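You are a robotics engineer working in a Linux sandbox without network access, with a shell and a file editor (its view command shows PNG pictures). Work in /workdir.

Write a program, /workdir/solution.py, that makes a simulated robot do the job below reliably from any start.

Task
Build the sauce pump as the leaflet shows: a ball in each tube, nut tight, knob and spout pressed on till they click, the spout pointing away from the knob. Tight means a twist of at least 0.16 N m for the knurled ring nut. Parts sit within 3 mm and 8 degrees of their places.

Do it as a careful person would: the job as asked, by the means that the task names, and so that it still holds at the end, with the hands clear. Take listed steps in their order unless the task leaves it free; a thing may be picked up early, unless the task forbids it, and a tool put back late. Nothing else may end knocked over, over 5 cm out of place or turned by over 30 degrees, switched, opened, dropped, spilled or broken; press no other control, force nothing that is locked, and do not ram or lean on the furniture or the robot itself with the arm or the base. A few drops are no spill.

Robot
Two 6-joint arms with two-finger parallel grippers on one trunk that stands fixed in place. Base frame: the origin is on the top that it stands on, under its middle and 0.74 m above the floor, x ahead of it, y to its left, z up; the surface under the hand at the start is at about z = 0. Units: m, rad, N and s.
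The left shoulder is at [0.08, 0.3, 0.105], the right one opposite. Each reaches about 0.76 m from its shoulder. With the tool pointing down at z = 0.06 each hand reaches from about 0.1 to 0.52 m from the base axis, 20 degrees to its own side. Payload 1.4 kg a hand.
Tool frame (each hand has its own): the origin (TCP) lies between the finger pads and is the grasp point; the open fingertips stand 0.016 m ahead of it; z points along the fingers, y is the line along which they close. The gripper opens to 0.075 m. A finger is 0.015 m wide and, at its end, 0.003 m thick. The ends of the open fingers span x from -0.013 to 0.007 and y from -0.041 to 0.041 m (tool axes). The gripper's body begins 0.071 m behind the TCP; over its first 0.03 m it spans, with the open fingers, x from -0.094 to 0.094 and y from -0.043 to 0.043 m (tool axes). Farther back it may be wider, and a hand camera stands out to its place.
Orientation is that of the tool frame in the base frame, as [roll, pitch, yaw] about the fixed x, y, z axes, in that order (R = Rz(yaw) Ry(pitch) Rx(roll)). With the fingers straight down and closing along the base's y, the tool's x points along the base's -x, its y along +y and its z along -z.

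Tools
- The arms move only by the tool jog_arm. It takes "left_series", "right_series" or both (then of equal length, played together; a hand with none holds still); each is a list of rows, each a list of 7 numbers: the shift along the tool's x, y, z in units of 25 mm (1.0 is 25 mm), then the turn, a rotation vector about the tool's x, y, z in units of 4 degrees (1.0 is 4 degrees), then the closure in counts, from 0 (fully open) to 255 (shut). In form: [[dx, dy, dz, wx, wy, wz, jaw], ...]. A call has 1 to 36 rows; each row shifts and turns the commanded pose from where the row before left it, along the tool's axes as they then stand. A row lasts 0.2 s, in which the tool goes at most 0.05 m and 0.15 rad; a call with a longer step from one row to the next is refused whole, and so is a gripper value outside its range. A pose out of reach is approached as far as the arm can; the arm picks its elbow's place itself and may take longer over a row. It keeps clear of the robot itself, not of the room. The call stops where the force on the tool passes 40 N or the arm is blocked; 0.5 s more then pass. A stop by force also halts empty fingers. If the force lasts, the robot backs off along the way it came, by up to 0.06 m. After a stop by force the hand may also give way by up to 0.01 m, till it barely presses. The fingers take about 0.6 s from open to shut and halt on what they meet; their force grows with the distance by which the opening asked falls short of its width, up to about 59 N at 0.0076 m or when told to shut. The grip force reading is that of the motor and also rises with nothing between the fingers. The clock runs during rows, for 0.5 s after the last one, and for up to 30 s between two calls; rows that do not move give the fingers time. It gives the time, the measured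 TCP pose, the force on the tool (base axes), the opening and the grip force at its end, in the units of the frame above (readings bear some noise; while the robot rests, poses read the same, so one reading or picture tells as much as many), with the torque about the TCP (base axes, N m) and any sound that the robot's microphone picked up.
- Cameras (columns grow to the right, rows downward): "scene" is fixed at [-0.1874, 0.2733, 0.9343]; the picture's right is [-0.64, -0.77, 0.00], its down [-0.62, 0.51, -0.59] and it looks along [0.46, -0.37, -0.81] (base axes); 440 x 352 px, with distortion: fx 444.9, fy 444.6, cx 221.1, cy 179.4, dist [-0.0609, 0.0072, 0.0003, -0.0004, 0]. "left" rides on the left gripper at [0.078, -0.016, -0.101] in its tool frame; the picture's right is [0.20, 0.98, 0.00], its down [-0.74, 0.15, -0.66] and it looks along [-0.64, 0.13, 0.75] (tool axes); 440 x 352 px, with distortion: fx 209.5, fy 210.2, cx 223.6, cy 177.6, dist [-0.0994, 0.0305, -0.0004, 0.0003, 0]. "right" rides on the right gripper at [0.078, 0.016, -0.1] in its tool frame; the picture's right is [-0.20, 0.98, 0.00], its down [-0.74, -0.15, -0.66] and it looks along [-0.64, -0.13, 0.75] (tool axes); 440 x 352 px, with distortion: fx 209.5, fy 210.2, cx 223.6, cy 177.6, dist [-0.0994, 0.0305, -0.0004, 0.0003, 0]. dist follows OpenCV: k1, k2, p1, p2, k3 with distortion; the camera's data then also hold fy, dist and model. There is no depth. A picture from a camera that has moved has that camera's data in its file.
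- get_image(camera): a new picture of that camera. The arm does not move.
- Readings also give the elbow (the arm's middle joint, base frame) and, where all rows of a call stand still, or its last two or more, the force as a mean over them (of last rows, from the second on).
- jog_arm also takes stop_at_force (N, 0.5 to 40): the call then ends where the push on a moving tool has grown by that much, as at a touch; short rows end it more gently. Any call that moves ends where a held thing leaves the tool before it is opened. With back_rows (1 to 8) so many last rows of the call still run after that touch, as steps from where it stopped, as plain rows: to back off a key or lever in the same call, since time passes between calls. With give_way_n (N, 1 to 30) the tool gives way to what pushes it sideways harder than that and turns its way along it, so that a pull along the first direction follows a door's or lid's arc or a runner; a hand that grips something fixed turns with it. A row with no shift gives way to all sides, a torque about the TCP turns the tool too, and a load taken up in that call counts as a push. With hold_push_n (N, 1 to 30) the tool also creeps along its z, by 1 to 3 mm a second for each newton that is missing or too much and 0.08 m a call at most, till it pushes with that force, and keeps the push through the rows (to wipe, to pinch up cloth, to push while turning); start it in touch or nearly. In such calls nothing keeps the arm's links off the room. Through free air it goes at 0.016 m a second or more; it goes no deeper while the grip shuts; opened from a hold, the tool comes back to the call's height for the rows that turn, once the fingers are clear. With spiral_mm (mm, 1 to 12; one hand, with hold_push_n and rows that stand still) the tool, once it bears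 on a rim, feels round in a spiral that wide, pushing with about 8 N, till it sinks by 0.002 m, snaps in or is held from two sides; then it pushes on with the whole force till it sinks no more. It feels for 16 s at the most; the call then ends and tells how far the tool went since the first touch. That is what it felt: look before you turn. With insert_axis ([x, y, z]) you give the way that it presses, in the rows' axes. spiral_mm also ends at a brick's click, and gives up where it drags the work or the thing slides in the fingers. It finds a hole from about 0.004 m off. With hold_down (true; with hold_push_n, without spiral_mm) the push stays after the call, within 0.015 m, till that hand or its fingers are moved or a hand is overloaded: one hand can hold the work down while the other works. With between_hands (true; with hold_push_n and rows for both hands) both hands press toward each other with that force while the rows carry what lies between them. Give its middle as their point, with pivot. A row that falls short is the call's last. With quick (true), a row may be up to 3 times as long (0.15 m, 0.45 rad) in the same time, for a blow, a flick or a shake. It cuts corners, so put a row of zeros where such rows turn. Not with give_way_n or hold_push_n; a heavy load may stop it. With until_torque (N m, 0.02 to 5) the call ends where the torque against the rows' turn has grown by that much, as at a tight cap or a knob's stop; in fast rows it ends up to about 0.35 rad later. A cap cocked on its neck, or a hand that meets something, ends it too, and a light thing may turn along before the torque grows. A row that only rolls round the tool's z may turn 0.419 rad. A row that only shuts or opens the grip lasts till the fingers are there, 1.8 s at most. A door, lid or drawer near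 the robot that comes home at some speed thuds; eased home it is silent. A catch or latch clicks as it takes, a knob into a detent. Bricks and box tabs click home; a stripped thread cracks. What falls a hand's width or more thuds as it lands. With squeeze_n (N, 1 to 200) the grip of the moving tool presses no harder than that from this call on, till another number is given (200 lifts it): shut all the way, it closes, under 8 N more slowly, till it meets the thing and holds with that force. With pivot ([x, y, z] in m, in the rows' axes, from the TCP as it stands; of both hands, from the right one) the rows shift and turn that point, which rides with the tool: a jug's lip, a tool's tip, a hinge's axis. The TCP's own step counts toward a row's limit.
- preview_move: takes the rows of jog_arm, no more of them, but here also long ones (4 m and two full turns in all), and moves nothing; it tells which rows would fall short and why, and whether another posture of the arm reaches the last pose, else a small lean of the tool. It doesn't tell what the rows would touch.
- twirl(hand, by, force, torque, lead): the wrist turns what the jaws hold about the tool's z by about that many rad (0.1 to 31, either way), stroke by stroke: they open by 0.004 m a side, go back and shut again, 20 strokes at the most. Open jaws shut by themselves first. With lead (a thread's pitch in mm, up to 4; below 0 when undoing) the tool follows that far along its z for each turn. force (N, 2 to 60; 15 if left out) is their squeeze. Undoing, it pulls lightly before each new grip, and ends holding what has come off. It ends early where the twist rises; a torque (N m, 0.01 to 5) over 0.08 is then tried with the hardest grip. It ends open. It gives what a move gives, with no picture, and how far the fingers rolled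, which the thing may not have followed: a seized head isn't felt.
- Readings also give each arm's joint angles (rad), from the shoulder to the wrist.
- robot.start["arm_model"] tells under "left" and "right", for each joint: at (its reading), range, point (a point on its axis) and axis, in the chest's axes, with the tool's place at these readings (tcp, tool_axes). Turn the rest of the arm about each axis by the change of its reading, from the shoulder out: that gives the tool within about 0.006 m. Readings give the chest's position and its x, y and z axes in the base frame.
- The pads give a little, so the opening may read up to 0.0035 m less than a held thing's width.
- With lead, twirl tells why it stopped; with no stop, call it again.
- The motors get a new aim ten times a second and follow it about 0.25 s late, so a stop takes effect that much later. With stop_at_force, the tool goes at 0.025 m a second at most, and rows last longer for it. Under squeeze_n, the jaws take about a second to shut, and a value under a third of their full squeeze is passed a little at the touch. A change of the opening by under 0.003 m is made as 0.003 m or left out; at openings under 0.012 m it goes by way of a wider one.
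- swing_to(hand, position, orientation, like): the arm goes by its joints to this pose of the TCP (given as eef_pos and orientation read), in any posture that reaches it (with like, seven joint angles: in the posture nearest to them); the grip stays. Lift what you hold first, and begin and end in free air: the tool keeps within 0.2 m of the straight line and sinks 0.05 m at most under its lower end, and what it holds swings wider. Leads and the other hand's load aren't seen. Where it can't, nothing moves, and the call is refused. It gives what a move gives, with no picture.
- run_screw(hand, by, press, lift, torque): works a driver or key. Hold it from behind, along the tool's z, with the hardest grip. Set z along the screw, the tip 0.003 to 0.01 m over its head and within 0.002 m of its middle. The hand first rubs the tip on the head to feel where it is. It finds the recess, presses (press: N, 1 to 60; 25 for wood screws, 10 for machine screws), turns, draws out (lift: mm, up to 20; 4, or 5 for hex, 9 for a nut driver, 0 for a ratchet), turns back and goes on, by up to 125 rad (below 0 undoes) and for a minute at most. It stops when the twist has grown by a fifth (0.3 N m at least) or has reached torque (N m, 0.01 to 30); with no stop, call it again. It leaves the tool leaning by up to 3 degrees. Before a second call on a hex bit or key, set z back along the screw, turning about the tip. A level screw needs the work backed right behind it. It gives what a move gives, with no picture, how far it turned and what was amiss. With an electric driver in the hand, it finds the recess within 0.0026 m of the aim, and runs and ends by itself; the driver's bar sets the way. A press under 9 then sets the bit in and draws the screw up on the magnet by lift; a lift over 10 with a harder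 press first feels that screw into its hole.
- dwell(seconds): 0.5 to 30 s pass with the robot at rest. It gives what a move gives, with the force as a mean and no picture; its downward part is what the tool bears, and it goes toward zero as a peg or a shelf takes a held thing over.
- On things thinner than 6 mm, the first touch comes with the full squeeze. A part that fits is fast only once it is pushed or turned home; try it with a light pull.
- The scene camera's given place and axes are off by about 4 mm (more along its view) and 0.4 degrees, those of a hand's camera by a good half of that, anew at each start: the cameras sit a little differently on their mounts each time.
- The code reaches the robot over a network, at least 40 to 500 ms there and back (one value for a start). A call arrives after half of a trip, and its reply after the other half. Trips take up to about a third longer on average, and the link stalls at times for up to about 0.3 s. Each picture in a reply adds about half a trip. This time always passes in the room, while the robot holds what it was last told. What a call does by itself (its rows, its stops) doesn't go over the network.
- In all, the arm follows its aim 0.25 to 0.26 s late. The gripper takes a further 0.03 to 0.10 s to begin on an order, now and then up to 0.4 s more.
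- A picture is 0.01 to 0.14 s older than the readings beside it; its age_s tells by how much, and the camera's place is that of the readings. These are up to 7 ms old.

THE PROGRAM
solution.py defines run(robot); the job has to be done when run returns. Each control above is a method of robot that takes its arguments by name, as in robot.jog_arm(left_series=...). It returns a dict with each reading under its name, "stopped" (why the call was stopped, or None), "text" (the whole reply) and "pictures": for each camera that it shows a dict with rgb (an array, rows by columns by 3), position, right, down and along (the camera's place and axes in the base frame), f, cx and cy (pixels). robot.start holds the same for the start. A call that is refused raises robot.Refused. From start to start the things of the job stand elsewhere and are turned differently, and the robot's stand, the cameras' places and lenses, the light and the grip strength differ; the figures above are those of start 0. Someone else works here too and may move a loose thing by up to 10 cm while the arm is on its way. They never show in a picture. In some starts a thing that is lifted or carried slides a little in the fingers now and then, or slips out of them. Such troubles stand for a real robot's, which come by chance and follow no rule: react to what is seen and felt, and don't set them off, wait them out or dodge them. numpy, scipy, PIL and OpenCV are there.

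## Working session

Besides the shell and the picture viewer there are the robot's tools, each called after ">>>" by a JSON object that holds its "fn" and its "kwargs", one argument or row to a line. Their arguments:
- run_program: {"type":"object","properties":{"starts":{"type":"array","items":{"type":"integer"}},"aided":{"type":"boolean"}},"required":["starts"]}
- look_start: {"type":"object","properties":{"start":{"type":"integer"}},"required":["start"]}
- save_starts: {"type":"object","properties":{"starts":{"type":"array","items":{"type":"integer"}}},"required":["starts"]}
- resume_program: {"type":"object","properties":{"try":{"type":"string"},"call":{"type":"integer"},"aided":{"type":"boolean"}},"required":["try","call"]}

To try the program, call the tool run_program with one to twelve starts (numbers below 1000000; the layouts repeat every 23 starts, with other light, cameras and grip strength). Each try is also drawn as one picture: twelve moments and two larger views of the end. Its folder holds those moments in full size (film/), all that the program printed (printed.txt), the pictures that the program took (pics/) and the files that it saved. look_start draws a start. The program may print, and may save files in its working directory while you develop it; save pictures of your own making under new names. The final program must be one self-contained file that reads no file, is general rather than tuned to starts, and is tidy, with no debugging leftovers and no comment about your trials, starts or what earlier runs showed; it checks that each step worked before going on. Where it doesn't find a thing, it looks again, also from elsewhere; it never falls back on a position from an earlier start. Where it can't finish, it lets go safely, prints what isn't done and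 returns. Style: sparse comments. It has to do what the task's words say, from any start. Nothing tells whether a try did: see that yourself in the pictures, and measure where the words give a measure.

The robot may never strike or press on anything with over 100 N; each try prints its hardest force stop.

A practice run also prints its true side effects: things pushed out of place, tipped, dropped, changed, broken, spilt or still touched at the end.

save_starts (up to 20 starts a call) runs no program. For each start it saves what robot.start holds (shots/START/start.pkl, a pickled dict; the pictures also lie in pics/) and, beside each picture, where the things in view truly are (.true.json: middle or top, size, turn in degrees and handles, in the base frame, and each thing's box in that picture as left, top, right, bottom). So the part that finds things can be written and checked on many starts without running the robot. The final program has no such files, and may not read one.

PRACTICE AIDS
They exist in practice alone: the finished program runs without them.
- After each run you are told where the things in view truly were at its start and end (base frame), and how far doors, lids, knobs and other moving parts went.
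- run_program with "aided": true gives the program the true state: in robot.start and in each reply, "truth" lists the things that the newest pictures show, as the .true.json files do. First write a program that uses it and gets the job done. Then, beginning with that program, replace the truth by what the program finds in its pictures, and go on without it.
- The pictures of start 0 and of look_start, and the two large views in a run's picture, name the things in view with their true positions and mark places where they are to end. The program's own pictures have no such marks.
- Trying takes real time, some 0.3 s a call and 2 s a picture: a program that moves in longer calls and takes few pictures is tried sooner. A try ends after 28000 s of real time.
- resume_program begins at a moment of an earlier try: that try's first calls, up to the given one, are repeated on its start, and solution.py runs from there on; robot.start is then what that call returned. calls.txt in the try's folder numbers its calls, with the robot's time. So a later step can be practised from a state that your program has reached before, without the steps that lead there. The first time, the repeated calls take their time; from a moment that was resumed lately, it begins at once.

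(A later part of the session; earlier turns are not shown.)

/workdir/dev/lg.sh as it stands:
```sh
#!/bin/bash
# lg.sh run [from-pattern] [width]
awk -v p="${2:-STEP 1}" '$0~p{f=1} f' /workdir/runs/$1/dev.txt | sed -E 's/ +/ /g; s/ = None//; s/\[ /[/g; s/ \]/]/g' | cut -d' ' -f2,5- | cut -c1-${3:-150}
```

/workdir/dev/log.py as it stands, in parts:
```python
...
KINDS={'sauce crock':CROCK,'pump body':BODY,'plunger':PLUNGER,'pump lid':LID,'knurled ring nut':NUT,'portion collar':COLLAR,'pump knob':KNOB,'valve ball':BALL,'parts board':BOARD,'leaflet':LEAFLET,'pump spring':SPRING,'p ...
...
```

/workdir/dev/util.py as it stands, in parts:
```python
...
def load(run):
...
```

```bash
cd /workdir && cat dev/util.py | head -40; cat > dev/tr.py <<'E'
"""tr.py run n0 n1 names: truth per call when it changes"""
from sh import *
import sys
L=load('/workdir/runs/'+sys.argv[1]);n0,n1=int(sys.argv[2]),int(sys.argv[3]);names=sys.argv[4].split(',');last=None
for n,(f,a,r) in enumerate(L):
    if n0<=n<=n1 and r and r.get('truth'):
        s=' | '.join(f"{KINDS[o['name']].name[:5]} {o['centre'][0]*1000:.0f},{o['centre'][1]*1000:.0f},{o['foot_top_z'][0]*1000:.0f} y{o['yaw']:.0f} t{o['tilt']:.0f}" for o in r['truth'] if o['name'] in KINDS and KINDS[o['name']].name in names)
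        if s!=last: print(n,f[:3],s)
        last=s
E
dev/py tr.py 021_start10 540 660 crock,body,spout
```

```text
import pickle,cv2,numpy as np,glob
np.set_printoptions(precision=4,suppress=True,linewidth=170)
def load(run):
    if isinstance(run,int): run=glob.glob(f'/workdir/runs/{run:03d}_*')[0]
    f=open(run+'/log.pkl','rb');L=[]
    while True:
        try: L.append(pickle.load(f))
        except (EOFError,pickle.UnpicklingError): break
        for p in ((L[-1][2] or {}).get('pictures') or {}).values():
            if p['rgb'].ndim<3: p['rgb']=cv2.imdecode(p['rgb'],1)
    return L
def sheet(ims,n,name='a',fx=1):
    ims=[cv2.resize(i,None,fx=fx,fy=fx,interpolation=cv2.INTER_CUBIC if fx>1 else cv2.INTER_AREA) if fx!=1 else i for i in ims]
    H=max(i.shape[0] for i in ims);W=max(i.shape[1] for i in ims)
    ims=[cv2.copyMakeBorder(i,0,H-i.shape[0],0,W-i.shape[1],cv2.BORDER_CONSTANT) for i in ims]
    while len(ims)%n: ims.append(np.zeros_like(ims[0]))
    cv2.imwrite(f'/workdir/v/{name}.png',np.vstack([np.hstack(ims[i:i+n]) for i in range(0,len(ims),n)])[:,:,::-1])
def label(im,t):
    im=np.ascontiguousarray(im).copy();cv2.putText(im,str(t),(2,11),0,0.4,(255,255,0),1,cv2.LINE_AA);return im
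540 jog crock 359,-96,0 y-61 t0 | body 358,-95,8 y118 t0 | spout 373,-71,123 y-12 t1
541 jog crock 359,-96,0 y-61 t0 | body 358,-95,8 y118 t0 | spout 373,-71,121 y-12 t0
555 jog crock 359,-96,0 y-61 t0 | body 358,-95,8 y118 t0 | spout 372,-74,121 y-17 t0
556 jog crock 359,-96,0 y-61 t0 | body 358,-95,8 y118 t0 | spout 372,-75,121 y-18 t0
558 jog crock 359,-96,0 y-61 t0 | body 357,-95,8 y118 t0 | spout 369,-80,122 y-26 t1
559 jog crock 359,-96,0 y-61 t0 | body 358,-94,8 y117 t0 | spout 362,-40,125 y52 t1
560 jog crock 359,-96,0 y-61 t0 | body 358,-95,8 y117 t0 | spout 363,-41,122 y51 t0
561 jog crock 359,-96,0 y-61 t0 | body 358,-94,8 y117 t0 | spout 363,-40,121 y51 t0
567 jog crock 359,-96,0 y-61 t0 | body 358,-94,8 y117 t0 | spout 365,-42,121 y45 t0
568 jog crock 359,-96,0 y-61 t0 | body 358,-94,8 y117 t0 | spout 367,-44,121 y40 t0
579 jog crock 359,-96,0 y-61 t0 | body 358,-94,8 y117 t0 | spout 335,-33,122 y107 t1
580 jog crock 359,-96,0 y-61 t0 | body 358,-95,8 y117 t1 | spout 335,-35,122 y106 t1
581 jog crock 359,-96,0 y-61 t0 | body 358,-95,8 y117 t0 | spout 334,-34,121 y106 t0
597 jog crock 359,-96,0 y-61 t0 | body 358,-95,8 y117 t0 | spout 335,-34,121 y103 t0
599 jog crock 359,-96,0 y-61 t0 | body 358,-95,8 y117 t0 | spout 340,-33,121 y95 t0
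600 jog crock 359,-96,0 y-61 t0 | body 358,-95,8 y117 t0 | spout 334,-34,121 y106 t0
603 jog crock 359,-96,0 y-61 t0 | body 358,-95,8 y117 t0 | spout 334,-34,121 y107 t0
604 jog crock 359,-96,0 y-61 t0 | body 358,-95,8 y117 t0 | spout 333,-34,121 y107 t0
606 jog crock 359,-96,0 y-61 t0 | body 358,-95,8 y117 t0 | spout 333,-34,120 y107 t0
619 jog crock 358,-95,0 y-65 t0 | body 359,-92,8 y113 t2 | spout 342,-28,119 y102 t2
620 jog crock 358,-95,0 y-65 t0 | body 359,-93,8 y115 t0 | spout 337,-31,120 y104 t0
622 jog crock 358,-95,0 y-65 t0 | body 358,-93,8 y115 t0 | spout 336,-32,120 y104 t0
630 jog crock 358,-94,0 y-68 t0 | body 359,-92,8 y110 t2 | spout 345,-28,120 y100 t2
631 jog crock 358,-94,0 y-68 t0 | body 358,-94,8 y115 t1 | spout 338,-32,120 y104 t1
633 jog crock 358,-94,0 y-68 t0 | body 357,-94,8 y115 t0 | spout 336,-33,120 y104 t0
644 jog crock 357,-94,0 y-69 t0 | body 358,-93,8 y109 t1 | spout 343,-29,120 y98 t1
645 jog crock 357,-94,0 y-69 t0 | body 358,-95,8 y113 t0 | spout 337,-32,120 y103 t0
646 jog crock 357,-94,0 y-69 t0 | body 357,-95,8 y113 t0 | spout 337,-33,120 y103 t0
656 jog crock 356,-94,0 y-70 t0 | body 357,-94,8 y108 t0 | spout 343,-30,120 y97 t0
657 jog crock 356,-94,0 y-70 t0 | body 357,-95,8 y113 t0 | spout 337,-33,120 y102 t0
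659 jog crock 356,-94,0 y-70 t0 | body 357,-96,8 y113 t0 | spout 337,-33,120 y102 t0
```

```bash
cd /workdir && dev/lg.sh 021_start11 "STEP 13" 150 | grep -v -E "height|^[0-9]+ >? ?sink" | head -60; dev/py tr.py 021_start11 620 700 crock,body,spout
```

```text
620 ==== STEP 13 spout on
620 plan spout seat = (right T[0. 1.1 19.6]l113y-91 . 0.050 seat 1) T[0. 1.1 19.6]l113y-91
620 > pick right spout T[0. 1.1 19.6]l113y-91 . 0.050
622 look right spout = True spou+35/0.8mm
623 reach T[240.7 -366.7 36.3]l139y97 0.002 miss [-0.5 0.1 0.1] bias [-1. -2. -2. 2. -1. -1.]
624 look right spout = True boar+57 spou+33/0.2mm
625 reach T[242. -381.1 19.6]l139y97 0.001 miss [-0.6 -0.2 -0.1] bias [-1. -2. -2. 2. -1. -1.]
626 look right spout = True spou+35/0.6mm
627 reach T[242. -381.1 19.5]l139y97 0.001 miss [-0.7 1.1 -0.3] bias [-1. -2. -2. 2. -1. -1.]
628 look right spout = True spou+33/0.4mm
629 set_jaw 0 200 w 29.1
631 look right spout = True spou+49/0.7mm held T[-17.4 -0.4 8.8]l114y-89
631 plan spout seat = (right T[0.1 0.8 19.5]l114y-88 . 0.000 seat 1) T[0.1 0.8 19.5]l114y-88
631 > lower right seat 1
633 look right spout = True leaf+96 knob+66 lid+52 plun+35 nut+55 coll+48 spou+58/0.1mm held T[-17.5 -0.5 8.8]l114y-89
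637 reach T[326.1 -145.8 161.9]l113y105 0.001 miss [-0.1 0.6 0.3] bias [2. -1. -6. 13. -6. -14.]
638 look right spout = True leaf+95 knob+63 lid+52 plun+38 nut+50 coll+45 spou+57/0.2mm held T[-17.6 -0.4 8.6]l114y-89
655 reach T[325.9 -145.8 161.9]l113y105 0.001 miss [-1.4 0.1 0.7] bias [5. -4. -3. 9. -8. -14.]
656 look right spout = True leaf+94 knob+66 lid+31 plun+37 nut+50 coll+48 spou+60/0.1mm held T[-17.5 -0.3 8.6]l114y-90
660 reach T[325.5 -145.2 161.9]l113y105 0.001 miss [-0.4 -0.1 1.5] bias [5. -3. -3. 11. -6. -14.]
661 look right spout = True leaf+95 knob+61 lid+33 plun+33 nut+48 coll+46 spou+56/0.0mm held T[-17.6 -0.3 8.6]l114y-90
664 reach T[325.4 -145.1 161.9]l113y104 0.001 miss [0.6 0.3 0.] bias [4. 0. -7. 18. -5. -17.]
665 look right spout = True leaf+95 knob+64 lid+34 plun+37 nut+50 coll+47 spou+53/0.0mm held T[-17.5 -0.3 8.6]l114y-90
680 reach T[324.7 -142.9 161.9]l113y104 0.001 miss [0.4 -0.1 0.3] bias [3. -2. -3. 19. -8. -22.]
681 look right spout = True leaf+95 knob+63 lid+35 body+34 plun+41 nut+54 coll+46 spou+53/0.0mm held T[-17.6 -0.2 8.6]l114y-90
691 reach T[325.5 -146.6 161.8]l113y104 0.001 miss [-0.5 0.3 -0.2] bias [2. 0. -8. 21. -6. -22.]
692 look right spout = True leaf+95 knob+59 lid+46 plun+40 nut+39 coll+51 spou+55/0.1mm held T[-17.6 -0.2 8.6]l114y-90
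694 reach T[324.9 -146. 161.9]l113y103 0.001 miss [0.4 0.1 0.1] bias [3. 0. -8. 23. -6. -24.]
695 look right spout = True leaf+96 knob+60 lid+50 plun+41 nut+51 coll+47 spou+55/0.0mm held T[-17.6 -0.2 8.6]l113y-90
696 reach T[324.8 -146.2 161.9]l113y103 0.001 miss [-0.7 0.3 -0.] bias [3. 0. -8. 23. -6. -24.]
697 look right spout = True leaf+94 knob+63 lid+45 nut+51 coll+47 spou+56/0.0mm held T[-17.6 -0.2 8.6]l113y-90
714 reach T[322.3 -144.6 161.9]l113y103 0.001 miss [-0.6 0.1 0.1] bias [0. 4. -8. 28. -4. -25.]
715 look right spout = True leaf+96 knob+64 lid+51 plun+42 nut+51 coll+50 spou+49/0.1mm held T[-17.6 -0.2 8.6]l113y-90
717 reach T[321.8 -144.8 161.8]l112y102 0.001 miss [-0.2 -0. 0.1] bias [-1. 2. -11. 35. -4. -32.]
718 look right spout = True leaf+95 knob+64 lid+51 plun+45 nut+49 coll+53 spou+51/0.1mm held T[-17.6 -0.2 8.5]l113y-90
719 reach T[321.9 -144.8 161.8]l112y102 0.001 miss [-0.1 0.1 0.4] bias [-1. 2. -11. 35. -4. -32.]
720 look right spout = True leaf+96 knob+62 lid+48 plun+35 nut+49 coll+50 spou+49/0.1mm held T[-17.6 -0.1 8.5]l113y-90
730 reach T[325.7 -143.7 161.8]l112y102 0.001 miss [-0.7 0.1 0.2] bias [-2. -1. -5. 32. -4. -31.]
731 look right spout = True leaf+95 knob+64 lid+51 plun+33 nut+49 coll+48 spou+53/0.1mm held T[-17.6 -0.1 8.4]l113y-90
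732 reach T[325.5 -143.5 161.7]l112y102 0.001 miss [-0.1 0.4 -0.3] bias [-2. -1. -5. 32. -4. -31.]
733 look right spout = True leaf+95 knob+61 lid+52 plun+31 nut+44 coll+53 spou+51/0.0mm held T[-17.5 -0.1 8.4]l113y-90
735 reach T[325.3 -143.5 161.7]l112y102 0.001 miss [-0.3 -0.1 -0.7] bias [-2. -3. -4. 33. -4. -30.]
736 look right spout = True leaf+96 knob+63 lid+55 plun+32 nut+51 coll+50 spou+51/0.1mm held T[-17.5 -0.1 8.4]l113y-90
746 reach T[322.2 -140. 161.6]l112y102 0.001 miss [0.1 0.4 -0.4] bias [-5. -1. -1. 35. -3. -37.]
747 look right spout = True leaf+96 knob+64 lid+53 body+40 plun+47 nut+58 coll+43 coll+43 spou+49/0.1mm held T[-17.5 -0.1 8.3]l113y-90
748 reach T[322.8 -139.5 161.5]l112y101 0.001 miss [-0.7 0.2 0.2] bias [-5. -1. -1. 35. -3. -37.]
749 look right spout = True leaf+95 knob+61 lid+50 plun+42 nut+53 coll+42 coll+42 spou+49/0.1mm held T[-17.4 -0. 8.3]l113y-90
753 reach T[322.8 -139.4 161.4]l112y101 0.001 miss [0.1 -0.5 0.4] bias [-3. -3. -0. 31. -3. -29.]
754 look right spout = True leaf+96 knob+63 lid+51 body+38 plun+46 nut+49 coll+44 coll+44 spou+51/0.1mm held T[-17.4 -0. 8.2]l113y-90
766 reach T[324.8 -147.5 161.4]l112y101 0.001 miss [-0. -0.2 0.3] bias [-6. -1. -0. 36. -1. -35.]
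767 look right spout = True leaf+96 knob+65 lid+50 nut+43 coll+47 spou+50/0.1mm held T[-17.3 0.1 8.2]l113y-90
775 !! lower the spout does not go in
775 TROUBLE the spout does not go in
787 plan spout seat = (right T[0.2 0.8 19.1]l113y-91 . 0.000 seat 1) T[0.2 0.8 19.1]l113y-91
787 > lower right seat 1
789 look right spout = True leaf+95 knob+63 lid+49 plun+40 nut+52 coll+32 coll+32 spou+50/0.1mm held T[-17.3 0.1 8.1]l113y-90
793 reach T[325.3 -142.2 161.3]l112y103 0.001 miss [2.1 0.1 0.2] bias [-10. -1. -6. 55. 5. -57.]
794 look right spout = True leaf+96 knob+65 lid+50 nut+47 coll+46 spou+49/0.1mm held T[-17.3 0.1 7.9]l112y-91
796 reach T[325.3 -142.1 161.2]l112y102 0.001 miss [0.3 -0.1 0.2] bias [-10. -0. -4. 48. 3. -54.]
797 look right spout = True leaf+95 knob+64 lid+52 plun+34 nut+48 coll+43 spou+51/0.0mm held T[-17.3 0.1 7.9]l112y-91
620 jog crock 306,-118,0 y134 t0 | body 306,-119,8 y-48 t0 | spout 213,-366,-13 y-177 t106
629 jog crock 306,-118,0 y134 t0 | body 306,-119,8 y-48 t0 | spout 212,-366,-13 y-177 t106
630 jog crock 306,-118,0 y134 t0 | body 306,-119,8 y-48 t0 | spout 210,-366,16 y-177 t106
631 get crock 306,-118,0 y134 t0 | body 306,-119,8 y-48 t0 | spout 211,-366,16 y-177 t106
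632 jog crock 306,-118,0 y134 t0 | body 306,-119,8 y-48 t0 | spout 300,-150,144 y-167 t1
634 jog crock 306,-118,0 y134 t0 | body 306,-118,8 y-48 t0 | spout 299,-149,139 y-167 t0
635 jog crock 306,-118,0 y134 t0 | body 306,-118,8 y-48 t0 | spout 297,-150,139 y-167 t0
636 jog crock 306,-118,0 y134 t0 | body 306,-118,8 y-48 t0 | spout 297,-151,141 y-167 t0
637 jog crock 306,-118,0 y134 t0 | body 306,-118,8 y-48 t0 | spout 297,-150,140 y-167 t1
639 jog crock 306,-118,0 y134 t0 | body 307,-118,8 y-47 t0 | spout 298,-149,134 y-167 t1
640 jog crock 306,-118,0 y134 t0 | body 306,-119,8 y-48 t0 | spout 298,-151,131 y-167 t1
641 jog crock 306,-118,0 y134 t0 | body 306,-119,8 y-48 t0 | spout 298,-151,132 y-167 t1
642 jog crock 306,-118,0 y134 t0 | body 306,-118,8 y-48 t0 | spout 298,-151,131 y-167 t0
643 jog crock 306,-118,0 y134 t0 | body 306,-119,8 y-48 t0 | spout 297,-151,131 y-167 t1
644 jog crock 306,-118,0 y134 t0 | body 306,-118,8 y-48 t1 | spout 299,-151,132 y-168 t1
645 jog crock 306,-118,0 y134 t0 | body 306,-118,8 y-48 t0 | spout 297,-152,131 y-167 t1
646 jog crock 306,-118,0 y134 t0 | body 306,-118,8 y-48 t0 | spout 298,-151,131 y-167 t1
647 jog crock 306,-118,0 y134 t0 | body 306,-118,8 y-48 t0 | spout 298,-151,131 y-167 t0
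649 jog crock 306,-118,0 y134 t0 | body 306,-118,8 y-48 t0 | spout 297,-152,131 y-167 t1
650 jog crock 306,-118,0 y134 t0 | body 306,-118,8 y-49 t0 | spout 298,-152,131 y-167 t1
651 jog crock 306,-118,0 y134 t0 | body 306,-118,8 y-48 t0 | spout 299,-152,140 y-167 t1
652 jog crock 306,-118,0 y134 t0 | body 306,-118,8 y-48 t0 | spout 297,-151,141 y-167 t1
653 jog crock 306,-118,0 y134 t0 | body 306,-118,8 y-48 t0 | spout 299,-151,140 y-167 t1
654 jog crock 306,-118,0 y134 t0 | body 306,-118,8 y-48 t0 | spout 297,-150,139 y-167 t1
655 jog crock 306,-118,0 y134 t0 | body 306,-118,8 y-48 t0 | spout 298,-150,139 y-167 t1
657 jog crock 306,-118,0 y134 t0 | body 306,-118,8 y-48 t0 | spout 296,-149,139 y-167 t1
658 jog crock 306,-118,0 y134 t0 | body 306,-118,8 y-48 t0 | spout 297,-149,141 y-167 t1
659 jog crock 306,-118,0 y134 t0 | body 306,-118,8 y-48 t0 | spout 298,-150,141 y-167 t1
660 jog crock 306,-118,0 y134 t0 | body 306,-118,8 y-48 t0 | spout 298,-149,139 y-167 t1
662 jog crock 306,-118,0 y134 t0 | body 306,-118,8 y-48 t0 | spout 297,-148,140 y-167 t1
663 jog crock 306,-118,0 y134 t0 | body 306,-118,8 y-48 t0 | spout 296,-149,141 y-167 t1
666 jog crock 306,-118,0 y134 t0 | body 306,-118,8 y-48 t0 | spout 297,-150,134 y-167 t1
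667 jog crock 306,-118,0 y134 t0 | body 306,-118,8 y-48 t0 | spout 297,-151,130 y-167 t1
668 jog crock 306,-118,0 y134 t0 | body 306,-118,8 y-48 t0 | spout 297,-150,132 y-167 t1
669 jog crock 306,-118,0 y134 t0 | body 306,-118,8 y-48 t0 | spout 298,-151,131 y-167 t0
670 jog crock 306,-118,0 y134 t0 | body 306,-118,8 y-48 t0 | spout 298,-151,132 y-167 t1
671 jog crock 306,-118,0 y134 t0 | body 306,-117,8 y-49 t1 | spout 298,-150,132 y-167 t1
672 jog crock 306,-118,0 y134 t0 | body 305,-118,8 y-49 t0 | spout 297,-151,131 y-167 t0
673 jog crock 306,-118,0 y134 t0 | body 306,-117,8 y-49 t0 | spout 298,-151,131 y-167 t1
674 jog crock 306,-118,0 y134 t0 | body 305,-118,8 y-49 t0 | spout 297,-151,131 y-167 t0
675 jog crock 306,-118,0 y134 t0 | body 305,-117,8 y-49 t0 | spout 298,-151,131 y-167 t0
676 jog crock 306,-118,0 y134 t0 | body 305,-118,8 y-49 t0 | spout 297,-151,131 y-167 t0
677 jog crock 306,-118,0 y134 t0 | body 305,-117,8 y-49 t0 | spout 297,-151,131 y-167 t0
678 jog crock 306,-118,0 y134 t0 | body 305,-118,8 y-49 t0 | spout 298,-151,139 y-167 t1
679 jog crock 306,-118,0 y134 t0 | body 305,-118,8 y-49 t0 | spout 298,-146,141 y-167 t1
680 jog crock 306,-118,0 y134 t0 | body 305,-118,8 y-49 t0 | spout 296,-147,140 y-167 t1
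682 jog crock 306,-118,0 y134 t0 | body 305,-118,8 y-49 t0 | spout 297,-146,137 y-167 t1
683 jog crock 306,-118,0 y134 t0 | body 305,-118,8 y-49 t0 | spout 296,-147,137 y-167 t1
684 jog crock 306,-118,0 y134 t0 | body 305,-118,8 y-49 t0 | spout 296,-146,137 y-167 t2
685 jog crock 306,-118,0 y134 t0 | body 305,-118,8 y-49 t0 | spout 295,-147,137 y-167 t1
686 jog crock 306,-118,0 y134 t0 | body 305,-118,8 y-49 t0 | spout 296,-147,137 y-168 t2
687 jog crock 306,-118,0 y134 t0 | body 306,-117,8 y-47 t0 | spout 297,-148,131 y-167 t1
688 jog crock 306,-118,0 y134 t0 | body 306,-117,8 y-47 t0 | spout 297,-148,132 y-167 t1
689 jog crock 306,-118,0 y134 t0 | body 306,-117,8 y-47 t0 | spout 297,-148,139 y-167 t1
690 jog crock 306,-118,0 y134 t0 | body 306,-117,8 y-47 t0 | spout 296,-150,140 y-167 t1
691 jog crock 306,-118,0 y134 t0 | body 306,-117,8 y-47 t0 | spout 298,-151,141 y-167 t0
693 jog crock 306,-118,0 y134 t0 | body 306,-117,8 y-47 t0 | spout 297,-150,140 y-168 t1
694 jog crock 306,-118,0 y134 t0 | body 306,-117,8 y-47 t0 | spout 296,-149,140 y-167 t1
696 jog crock 306,-118,0 y134 t0 | body 306,-117,8 y-47 t0 | spout 298,-151,140 y-168 t1
698 jog crock 306,-118,0 y134 t0 | body 306,-117,8 y-47 t0 | spout 297,-150,132 y-167 t2
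699 jog crock 306,-118,0 y134 t0 | body 306,-117,8 y-48 t0 | spout 296,-151,130 y-167 t1
700 jog crock 306,-118,0 y134 t0 | body 305,-117,8 y-48 t0 | spout 297,-150,132 y-168 t1
```

```bash
cd /workdir && ls runs/021_start11/film | head -20; dev/py tr.py 021_start6 925 1000 crock,body,spout | head -40;  dev/lg.sh 021_start6 "STEP 13" 150 | grep -v -E "height|^[0-9]+ >? ?sink" | head -70
```

```text
00_0s.png
01_95s.png
02_246s.png
03_397s.png
04_762s.png
05_1155s.png
06_1578s.png
07_2159s.png
08_2949s.png
09_3447s.png
10_4026s.png
11_4647s.png
925 jog crock 142,-140,0 y-28 t0 | body 143,-142,8 y-28 t0 | spout 194,-187,143 y-48 t5
926 jog crock 142,-140,0 y-28 t0 | body 143,-142,8 y-28 t0 | spout 193,-185,140 y-48 t5
927 jog crock 142,-140,0 y-28 t0 | body 143,-142,8 y-28 t0 | spout 195,-186,142 y-48 t5
928 jog crock 142,-140,0 y-28 t0 | body 143,-142,8 y-28 t0 | spout 192,-186,144 y-48 t5
930 jog crock 142,-140,0 y-28 t0 | body 143,-142,8 y-28 t0 | spout 192,-184,130 y-49 t5
931 jog crock 142,-140,0 y-28 t0 | body 143,-142,8 y-28 t0 | spout 192,-185,144 y-49 t5
932 jog crock 142,-140,0 y-28 t0 | body 143,-142,8 y-28 t0 | spout 195,-185,148 y-47 t5
934 jog crock 142,-140,0 y-28 t0 | body 143,-142,8 y-28 t0 | spout 192,-185,140 y-47 t5
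935 jog crock 142,-140,0 y-28 t0 | body 143,-142,8 y-28 t0 | spout 192,-184,141 y-47 t5
937 jog crock 142,-140,0 y-28 t0 | body 143,-142,8 y-28 t0 | spout 192,-184,135 y-47 t5
938 jog crock 142,-140,0 y-28 t0 | body 143,-142,8 y-28 t0 | spout 192,-183,128 y-47 t6
939 jog crock 142,-140,0 y-28 t0 | body 143,-142,8 y-28 t1 | spout 192,-184,131 y-47 t4
940 jog crock 142,-140,0 y-28 t0 | body 143,-142,8 y-28 t0 | spout 193,-183,130 y-47 t5
941 jog crock 142,-140,0 y-28 t0 | body 143,-142,8 y-28 t0 | spout 192,-183,132 y-47 t4
942 jog crock 142,-140,0 y-28 t0 | body 143,-142,8 y-28 t0 | spout 193,-183,129 y-47 t5
943 jog crock 142,-140,0 y-28 t0 | body 143,-142,8 y-28 t0 | spout 192,-183,131 y-47 t4
944 jog crock 142,-140,0 y-28 t0 | body 143,-142,8 y-28 t0 | spout 193,-183,130 y-47 t5
945 jog crock 142,-140,0 y-28 t0 | body 143,-142,8 y-28 t0 | spout 192,-183,131 y-47 t4
946 jog crock 142,-140,0 y-28 t0 | body 143,-142,8 y-28 t0 | spout 194,-184,137 y-47 t5
947 jog crock 142,-140,0 y-28 t0 | body 143,-142,8 y-28 t0 | spout 192,-183,141 y-47 t5
948 jog crock 142,-140,0 y-28 t0 | body 143,-142,8 y-28 t0 | spout 194,-184,143 y-47 t5
949 jog crock 142,-140,0 y-28 t0 | body 143,-142,8 y-28 t0 | spout 193,-182,141 y-47 t5
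950 jog crock 142,-140,0 y-28 t0 | body 143,-142,8 y-28 t0 | spout 195,-185,143 y-47 t5
952 jog crock 142,-140,0 y-28 t0 | body 143,-142,8 y-28 t0 | spout 193,-184,141 y-47 t5
953 jog crock 142,-140,0 y-28 t0 | body 143,-142,8 y-28 t0 | spout 194,-183,142 y-47 t5
954 jog crock 142,-140,0 y-28 t0 | body 143,-142,8 y-28 t0 | spout 193,-184,140 y-47 t5
955 jog crock 142,-140,0 y-28 t0 | body 143,-142,8 y-28 t0 | spout 192,-183,143 y-47 t5
957 jog crock 142,-140,0 y-28 t0 | body 143,-142,8 y-28 t0 | spout 193,-183,144 y-47 t5
958 jog crock 142,-140,0 y-28 t0 | body 143,-142,8 y-28 t0 | spout 195,-184,141 y-47 t5
959 jog crock 142,-140,0 y-28 t0 | body 143,-142,8 y-28 t0 | spout 193,-183,141 y-47 t5
961 jog crock 142,-140,0 y-28 t0 | body 143,-142,8 y-28 t0 | spout 193,-183,135 y-47 t5
962 jog crock 142,-140,0 y-28 t0 | body 143,-142,8 y-28 t0 | spout 193,-183,128 y-47 t6
963 jog crock 142,-140,0 y-28 t0 | body 143,-142,8 y-28 t0 | spout 193,-184,131 y-47 t4
964 jog crock 142,-140,0 y-28 t0 | body 143,-142,8 y-28 t0 | spout 193,-183,129 y-47 t5
965 jog crock 142,-140,0 y-28 t0 | body 143,-142,8 y-28 t0 | spout 193,-183,132 y-47 t4
966 jog crock 142,-140,0 y-28 t0 | body 143,-142,8 y-27 t0 | spout 194,-183,129 y-47 t5
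967 jog crock 142,-140,0 y-28 t0 | body 143,-142,8 y-27 t1 | spout 193,-183,132 y-47 t4
968 jog crock 142,-140,0 y-28 t0 | body 143,-142,8 y-27 t0 | spout 193,-183,130 y-47 t5
969 jog crock 142,-140,0 y-28 t0 | body 143,-142,8 y-27 t0 | spout 193,-183,132 y-47 t4
970 jog crock 142,-140,0 y-28 t0 | body 143,-142,8 y-27 t0 | spout 195,-184,138 y-47 t4
751 ==== STEP 13 spout on
752 plan spout seat = (right T[18.6 11.8 59.3]l69y-180 . 0.031 spare 110) T[18.6 11.8 59.3]l69y-180
752 > pick right spout T[18.6 11.8 59.3]l69y-180 . 0.031
755 look right spout = True boar+67 spou+28/0.2mm
757 reach T[327.9 -448.3 39.2]l178y112 0.002 miss [-0.4 0.7 -0.7] bias [-2. -11. 4. -1. 0. -1.]
758 look right spout = True boar+59 spou+36/0.1mm
762 reach T[327.7 -447.7 17.2]l178y112 0.001 miss [0.7 0. -1.3] bias [1. -6. 11. -12. -5. 3.]
763 look right spout = True spou+31/0.6mm
764 reach T[327.7 -447.7 17.2]l178y112 0.001 miss [0.6 -0.5 -0.9] bias [1. -6. 11. -12. -5. 3.]
765 look right spout = True spou+30/0.4mm
766 reach T[327.7 -447.7 17.2]l178y112 0.001 miss [0.5 0.3 -0.7] bias [1. -6. 11. -12. -5. 3.]
767 look right spout = True spou+30/0.2mm
768 set_jaw 0 200 w 9.9
770 look right spout = True boar+54 spou+43/2.7mm held T[25.6 56.5 -10.9]l68y173
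770 plan spout seat = (right T[17.8 11.2 59.3]l68y-179 . 0.000 spare 95) T[17.8 11.2 59.3]l68y-179
770 > lower right spare 95
773 look right spout = True spou+51/0.3mm held T[25.8 56.5 -11.]l69y173
775 reach T[210. 18.7 43.8]l180y-64 0.002 miss [0.1 0.5 1.4] bias [1. 1. 0. -4. 5. 1.]
776 look right spout = True spou+55/0.1mm held T[25.9 56.6 -11.1]l69y173
777 reach T[210. 18.8 22.7]l180y-64 0.002 miss [-0.5 0.2 0.7] bias [1. 1. 0. -4. 5. 1.]
778 look right spout = True spou+61/0.1mm held T[25.9 56.6 -11.2]l69y173
779 > release right 0.031
780 set_jaw 0.031 w 30.8
782 look right spout = True spou+43/3.2mm
782 plan spout seat = (left T[0. 0.7 19.7]l120y-90 . 0.050 seat 11) T[0. 0.7 19.7]l120y-90
782 > pick left spout T[0. 0.7 19.7]l120y-90 . 0.050
785 look left spout = True croc+58 lid+54 spou+32/4.5mm
787 reach T[199.1 -9.6 35.1]l134y34 0.002 miss [0.8 0.9 -1.3] bias [4. -6. 13. -12. -5. 5.]
788 look left spout = True croc+68 lid+33 spou+39/0.6mm
790 reach T[185.8 -17.6 19.5]l134y34 0.001 miss [0.2 -0.8 -0.6] bias [-0. -7. 16. -16. -5. 4.]
791 look left spout = True croc+78 spou+34/0.3mm
792 reach T[185.9 -17.7 19.4]l134y34 0.001 miss [0.7 -0.4 0.1] bias [-0. -7. 16. -16. -5. 4.]
793 look left spout = True croc+77 spou+34/0.1mm
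794 reach T[185.9 -17.7 19.4]l134y34 0.001 miss [0.8 -0.9 0.1] bias [-0. -7. 16. -16. -5. 4.]
795 look left spout = True croc+73 spou+33/0.2mm
796 set_jaw 0 200 w 28.9
798 look left spout = True croc+62 lid+33 spou+62/0.8mm held T[-16.8 -0.3 10.2]l120y-89
798 plan spout seat = (left T[0.1 0.4 19.7]l120y-88 . 0.000 seat 11) T[0.1 0.4 19.7]l120y-88
798 > lower left seat 11
801 look left spout = True knob+64 lid+79 plun+44 nut+63 coll+17 spou+52/0.1mm held T[-16.8 -0.3 10.3]l120y-89
804 reach T[173.8 -160.8 163.3]l121y-136 0.001 miss [-0.4 0. 0.3] bias [-0. -16. 25. -22. -4. 9.]
805 look left spout = True knob+62 lid+76 plun+59 nut+65 coll+24 spou+53/0.1mm held T[-16.8 -0.2 10.3]l120y-89
809 reach T[173.7 -160.9 163.2]l121y-136 0.001 miss [0.2 -0.1 0.9] bias [-2. -15. 29. -22. -4. 8.]
810 look left spout = True knob+62 lid+77 plun+64 nut+66 coll+22 spou+55/0.1mm held T[-16.8 -0.2 10.3]l120y-89
814 reach T[173.7 -160.9 163.3]l121y-136 0.001 miss [-0.5 1.7 -1.8] bias [-3. -11. 23. -23. -3. 6.]
815 look left spout = True knob+66 lid+79 plun+61 nut+69 coll+25 spou+31/0.3mm held T[-16.9 -0.2 10.6]l120y-89
829 reach T[173.8 -160.8 163.5]l121y-136 0.001 miss [-0.2 -0. -1.2] bias [-2. -15. 30. -25. -3. 10.]
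830 look left spout = True knob+56 lid+54 plun+59 nut+68 coll+14 coll-14 spou+35/0.3mm held T[-17. -0.2 10.8]l120y-89
830 !! lower the collar has moved
830 TROUBLE the collar has moved
832 plan spout seat = (left T[0.1 0.8 20.1]l120y-88 . 0.000 seat 11) T[0.1 0.8 20.1]l120y-88
832 > lower left seat 11
834 look left spout = True knob+64 lid+72 plun+42 nut+68 coll+13 coll-13 spou+39/0.2mm held T[-17. -0.1 11.]l120y-89
834 !! lower the collar has moved
834 TROUBLE the collar has moved
835 plan spout seat = (left T[0.1 0.9 20.2]l120y-88 . 0.000 seat 11) T[0.1 0.9 20.2]l120y-88
835 > lower left seat 11
837 look left spout = True knob+64 lid+74 plun+45 nut+68 coll+18 spou+40/0.1mm held T[-17. -0. 11.1]l121y-89
840 reach T[173.1 -161.2 163.9]l122y-137 0.001 miss [-0. -0.3 -0.6] bias [-3. -11. 23. -26. -5. 8.]
841 look left spout = True knob+65 lid+74 plun+54 nut+71 coll+18 spou+40/0.1mm held T[-17. 0. 11.1]l121y-89
845 reach T[173.1 -161. 163.9]l122y-137 0.001 miss [0.9 0.2 -0.3] bias [-3. -15. 23. -18. -5. 3.]
846 look left spout = True knob+70 lid+74 plun+46 nut+71 coll+17 spou+41/0.1mm held T[-17. -0. 11.2]l121y-89
850 reach T[172.9 -161.1 163.9]l122y-137 0.001 miss [2.2 -1.7 2.2] bias [-1. -13. 29. -27. -6. 8.]
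851 look left spout = True knob+64 lid+76 plun+55 nut+69 coll+18 spou+40/0.1mm held T[-16.9 0. 11.2]l121y-89
865 reach T[173.2 -161. 163.9]l122y-137 0.001 miss [-0.1 0.3 2.2] bias [-3. -12. 28. -28. -4. 8.]
866 look left spout = True knob+65 lid+74 plun+54 nut+69 coll+18 spou+40/0.1mm held T[-17. 0.1 11.2]l120y-89
870 reach T[173.4 -160.7 163.8]l122y-136 0.001 miss [-1.8 0.7 -1.4] bias [-5. -14. 31. -27. -6. 5.]
871 look left spout = True knob+66 lid+68 plun+55 nut+70 coll+20 spou+41/0.1mm held T[-16.9 0.1 11.1]l120y-89
875 reach T[172.9 -160.7 163.8]l121y-136 0.001 miss [-0.7 -0.3 0.8] bias [-5. -9. 26. -26. -6. 7.]
876 look left spout = True knob+63 lid+73 plun+53 nut+70 coll+19 spou+41/0.0mm held T[-16.9 0.1 11.1]l120y-89
```

View /workdir/runs/021_start11/film.png

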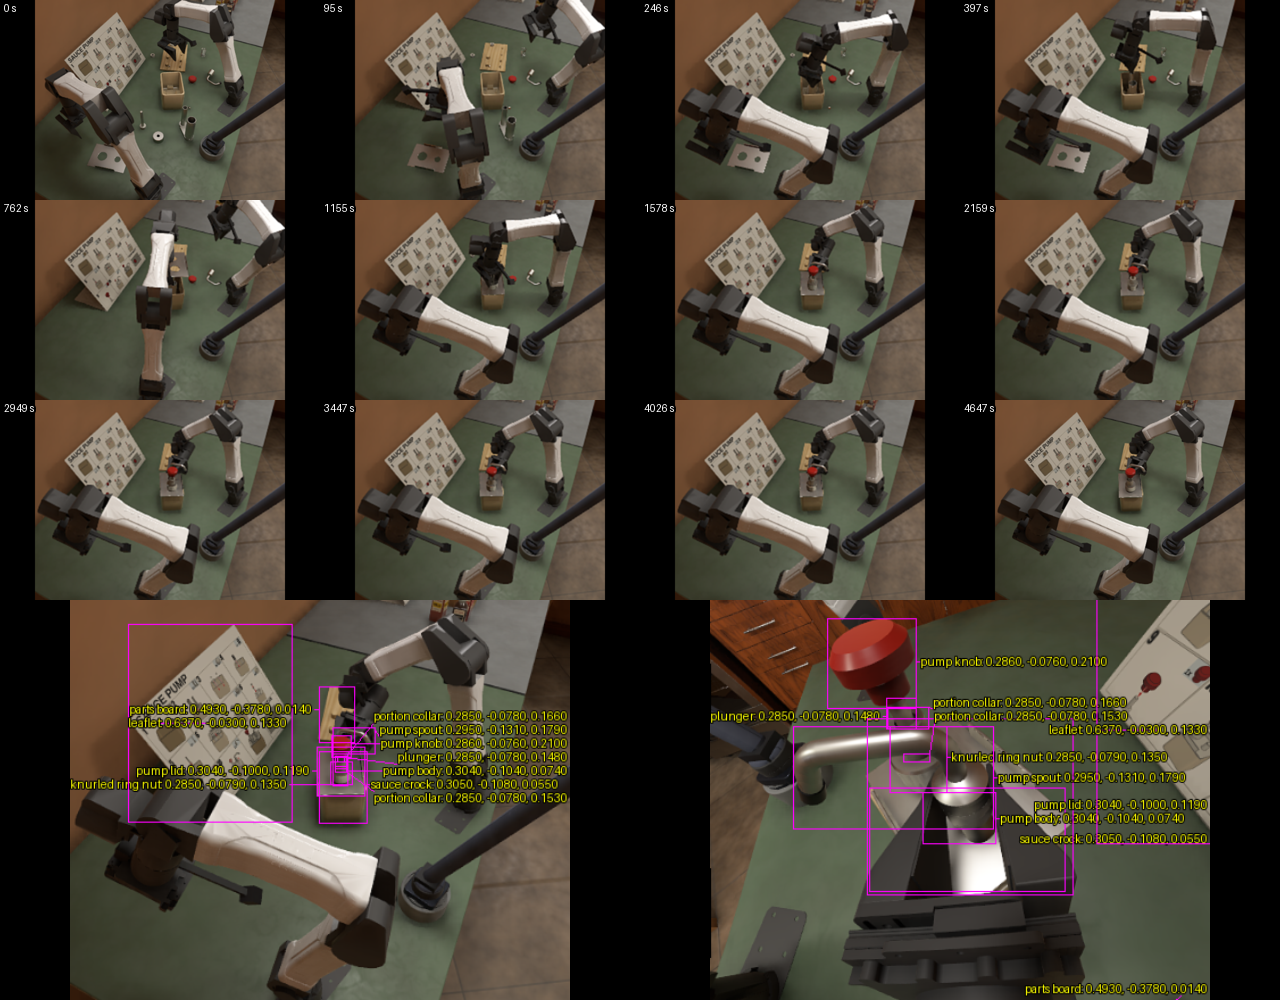

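```bash
cd /workdir && for s in 8 9; do dev/lg.sh 021_start$s "STEP 13" 130 | grep -v -E "look right|look left|reach" | head -42; done;  dev/py tr.py 021_start8 590 620 body,spout | cut -c1-100; dev/py tr.py 021_start9 730 745 body,spout
```

```text
571 ==== STEP 13 spout on
571 plan spout seat = (right T[21.8 6.7 65.3]l99y-0 . 0.031 seat 13) T[21.8 6.7 65.3]l99y-0
571 > pick right spout T[21.8 6.7 65.3]l99y-0 . 0.031
592 set_jaw 0 200 w 10.0
594 plan spout seat = (right T[23.5 9.8 65.8]l100y-13 . 0.000 seat 14) T[23.5 9.8 65.8]l100y-13
594 > lower right seat 14
609 > sink right seat 14 0.009 0.003
609 height right seat 14 = 0.020
610 height right seat 14 = 0.014
611 height right seat 14 = -0.002
611 sink right seat 14 0.009 0.003 = True
611 > sink right seat 14 0 0.006
611 height right seat 14 = -0.002
611 sink right seat 14 0 0.006 = True
611 > release right 0.021
612 set_jaw 0.021 w 21.0
614 > look_over spout T[351.1 -66.4 121.9]l0y115
615 TEXT None ['heard: thud, thud']
617 look_over spout T[351.1 -66.4 121.9]l0y115 = False
617 > look_over spout T[351.1 -66.4 121.9]l0y115
619 look_over spout T[351.1 -66.4 121.9]l0y115 = False
619 TROUBLE the spout is not in its place
620 > look_over spout T[351.1 -66.4 121.9]l0y115
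622 look_over spout T[351.1 -66.4 121.9]l0y115 = False
622 > locate spout . (. 0.130)
622 best_guess spout . spout (. 0.130) = (0.133 0.281 T[416.1 -63.3 49.4]l64y36 0.100)
622 > look_over spout T[416.1 -63.3 49.4]l64y36
624 best_guess spout . spout (. 0.130) = (0.166 0.511 T[418.2 -150.7 7.2]l28y111 0.100)
624 !! plan no hand can take the spout to its place
624 TROUBLE no hand can take the spout to its place
625 !! plan no hand can take the spout to its place
625 TROUBLE no hand can take the spout to its place
625 !! plan no hand can take the spout to its place
625 TROUBLE no hand can take the spout to its place
625 !! plan no hand can take the spout to its place
625 TROUBLE no hand can take the spout to its place
625 !! plan no hand can take the spout to its place
625 TROUBLE no hand can take the spout to its place
625 !! plan no hand can take the spout to its place
625 TROUBLE no hand can take the spout to its place
625 !! plan no hand can take the spout to its place
625 TROUBLE no hand can take the spout to its place
712 ==== STEP 13 spout on
712 plan spout seat = (right T[-2.8 0. 17.4]l142y180 . 0.037 seat 23) T[-2.8 0. 17.4]l142y180
712 > pick right spout T[-2.8 0. 17.4]l142y180 . 0.037
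722 set_jaw 0 200 w 28.9
724 plan spout seat = (right T[-0.9 0.1 17.9]l142y-180 . 0.000 seat 23) T[-0.9 0.1 17.9]l142y-180
724 > lower right seat 23
739 > sink right seat 23 0.009 0.003
739 height right seat 23 = 0.021
740 height right seat 23 = 0.011
740 sink right seat 23 0.009 0.003 = True
740 > sink right seat 23 0 0.006
740 height right seat 23 = 0.011
741 height right seat 23 = 0.003
741 sink right seat 23 0 0.006 = True
741 > release right 0.040
742 set_jaw 0.040 w 39.7
744 truth crock [0.23, -0.119] [0.0, 0.11] y179 t0 | body [0.23, -0.119] [0.008, 0.138] y-4 t0 | spring [0.199, -0.118] [0.04, 0.0
744 ==== STEP 14 spout turned and clicked
744 > inspect spout
744 > look_over spout T[262.7 -123.5 121.8]l1y100
746 look_over spout T[262.7 -123.5 121.8]l1y100 = True
746 round_grip spout . 0.030 . = (None None)
746 round_grip spout . 0.030 . = (None None)
746 round_grip spout . 0.030 . = (right .) T[-1.7 1. -0.]l180y150 5
748 TROUBLE the knob has moved
749 > inspect spout
749 > look_over spout T[262.1 -120.8 122.4]l0y100
751 look_over spout T[262.1 -120.8 122.4]l0y100 = True
751 round_grip spout . 0.030 . = (None None)
751 round_grip spout . 0.030 . = (None None)
751 round_grip spout . 0.030 . = (right .) T[-0.9 1.6 0.8]l156y120 5
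753 TROUBLE the knob has moved
754 > inspect spout
754 > look_over spout T[262.7 -121.8 122.1]l0y101
756 look_over spout T[262.7 -121.8 122.1]l0y101 = True
756 round_grip spout . 0.030 . = (None None)
756 round_grip spout . 0.030 . = (None None)
756 round_grip spout . 0.030 . = (right .) T[-1.7 1. -0.]l180y150 5
758 TROUBLE the knob has moved
759 > inspect spout
759 > look_over spout T[263. -121.5 121.8]l0y100
761 look_over spout T[263. -121.5 121.8]l0y100 = True
590 jog body 359,-99,8 y103 t0 | spout 249,-309,-8 y-120 t91
592 jog body 359,-99,8 y103 t0 | spout 249,-307,-3 y-120 t96
593 jog body 359,-99,8 y103 t0 | spout 245,-306,17 y-120 t94
595 jog body 359,-99,8 y103 t0 | spout 323,-64,242 y111 t3
596 jog body 359,-99,8 y103 t0 | spout 330,-37,136 y111 t14
598 jog body 359,-99,8 y103 t0 | spout 323,-37,134 y102 t11
599 jog body 359,-99,8 y103 t0 | spout 325,-39,140 y100 t11
600 jog body 359,-99,8 y103 t0 | spout 324,-41,140 y100 t11
601 jog body 359,-99,8 y103 t0 | spout 323,-41,138 y100 t11
603 jog body 359,-99,8 y103 t0 | spout 325,-40,142 y100 t10
605 jog body 359,-99,8 y103 t0 | spout 326,-41,143 y100 t10
606 jog body 359,-99,8 y103 t0 | spout 326,-40,142 y100 t10
607 jog body 359,-99,8 y103 t0 | spout 324,-41,139 y100 t10
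608 jog body 359,-99,8 y103 t0 | spout 326,-41,142 y100 t10
610 jog body 359,-99,8 y103 t0 | spout 326,-41,136 y99 t9
611 jog body 359,-99,8 y103 t0 | spout 323,-44,115 y100 t13
612 jog body 359,-99,8 y103 t0 | spout 326,-44,111 y97 t8
613 jog body 359,-99,8 y103 t0 | spout 301,-42,135 y97 t3
614 get body 359,-99,8 y103 t0 | spout 302,-42,136 y97 t1
615 jog body 359,-99,8 y103 t0 | spout 92,-26,-12 y-93 t98
730 jog body 230,-119,8 y-4 t0 | spout 256,-91,143 y99 t1
732 jog body 230,-119,8 y-4 t0 | spout 257,-91,141 y99 t1
733 jog body 230,-119,8 y-4 t0 | spout 259,-91,142 y99 t1
734 jog body 230,-119,8 y-4 t0 | spout 256,-91,143 y99 t1
736 jog body 230,-119,8 y-4 t0 | spout 256,-90,144 y99 t1
737 jog body 230,-119,8 y-4 t0 | spout 257,-91,144 y99 t1
738 jog body 230,-119,8 y-4 t0 | spout 258,-90,143 y99 t1
740 jog body 230,-119,8 y-4 t0 | spout 258,-90,133 y99 t1
741 jog body 230,-119,8 y-4 t0 | spout 258,-91,125 y99 t1
742 jog body 230,-119,8 y-4 t0 | spout 258,-90,121 y100 t0
```

```bash
cd /workdir && dev/lg.sh 021_start8 "STEP 13" 150 | sed -n 4,32p; dev/py sh.py 021_start8 591 594 597 604 -x1.2 -n2
```

```text
573 look right spout = True boar+61 spou+36/0.1mm
575 reach T[225.9 -291.5 49.4]l168y-128 0.002 miss [-1.2 -0.3 0.7] bias [2. -14. -5. 18. -2. 5.]
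576 look right spout = True boar+59 spou+45/0.1mm
580 reach T[228.7 -287.9 27.8]l168y-128 0.001 miss [-0.2 0.3 -1.3] bias [7. -11. 5. 4. -12. 12.]
581 look right spout = True boar+61 spou+37/0.2mm
585 reach T[228.6 -287.9 27.8]l168y-128 0.001 miss [-0.9 0.7 -1.] bias [5. -12. 15. -2. -22. 13.]
586 look right spout = True boar+63 spou+38/0.1mm
590 reach T[228.6 -287.9 27.8]l168y-128 0.001 miss [-0.8 0.2 -1.] bias [8. -5. 20. -3. -31. 13.]
591 look right spout = True boar+62 spou+37/0.1mm
592 set_jaw 0 200 w 10.0
594 look right spout boar+57 held T[-29.8 -59.8 16.9]l99y-8
594 plan spout seat = (right T[23.5 9.8 65.8]l100y-13 . 0.000 seat 14) T[23.5 9.8 65.8]l100y-13
594 > lower right seat 14
597 look right spout leaf+92 croc+62 lid+40 body+37 held T[-26.3 -60.4 25.4]l100y-7
601 reach T[320.2 -50.1 210.6]l97y92 0.001 miss [1.4 1.3 2.7] bias [12. -11. -18. 39. 18. 15.]
602 look right spout = True leaf+89 croc+47 lid+36 body+33 spou+44/0.2mm held T[-24. -60.5 37.8]l97y-9
603 reach T[319.9 -50. 210.4]l97y92 0.001 miss [0.2 0.2 -0.4] bias [12. -11. -18. 39. 18. 15.]
604 look right spout = True leaf+89 croc+49 lid+38 body+31 spou+43/0.4mm held T[-24. -60.7 37.4]l97y-9
608 reach T[320. -50.2 210.5]l96y92 0.001 miss [-1. 0.1 -0.6] bias [14. -11. -19. 40. 21. 12.]
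609 look right spout = True leaf+91 croc+46 lid+39 body+31 spou+42/0.3mm held T[-24. -60.7 37.7]l97y-9
609 > sink right seat 14 0.009 0.003
609 height right seat 14 = 0.020
610 height right seat 14 = 0.014
611 height right seat 14 = -0.002
611 sink right seat 14 0.009 0.003 = True
611 > sink right seat 14 0 0.006
611 height right seat 14 = -0.002
611 sink right seat 14 0 0.006 = True
611 > release right 0.021
```

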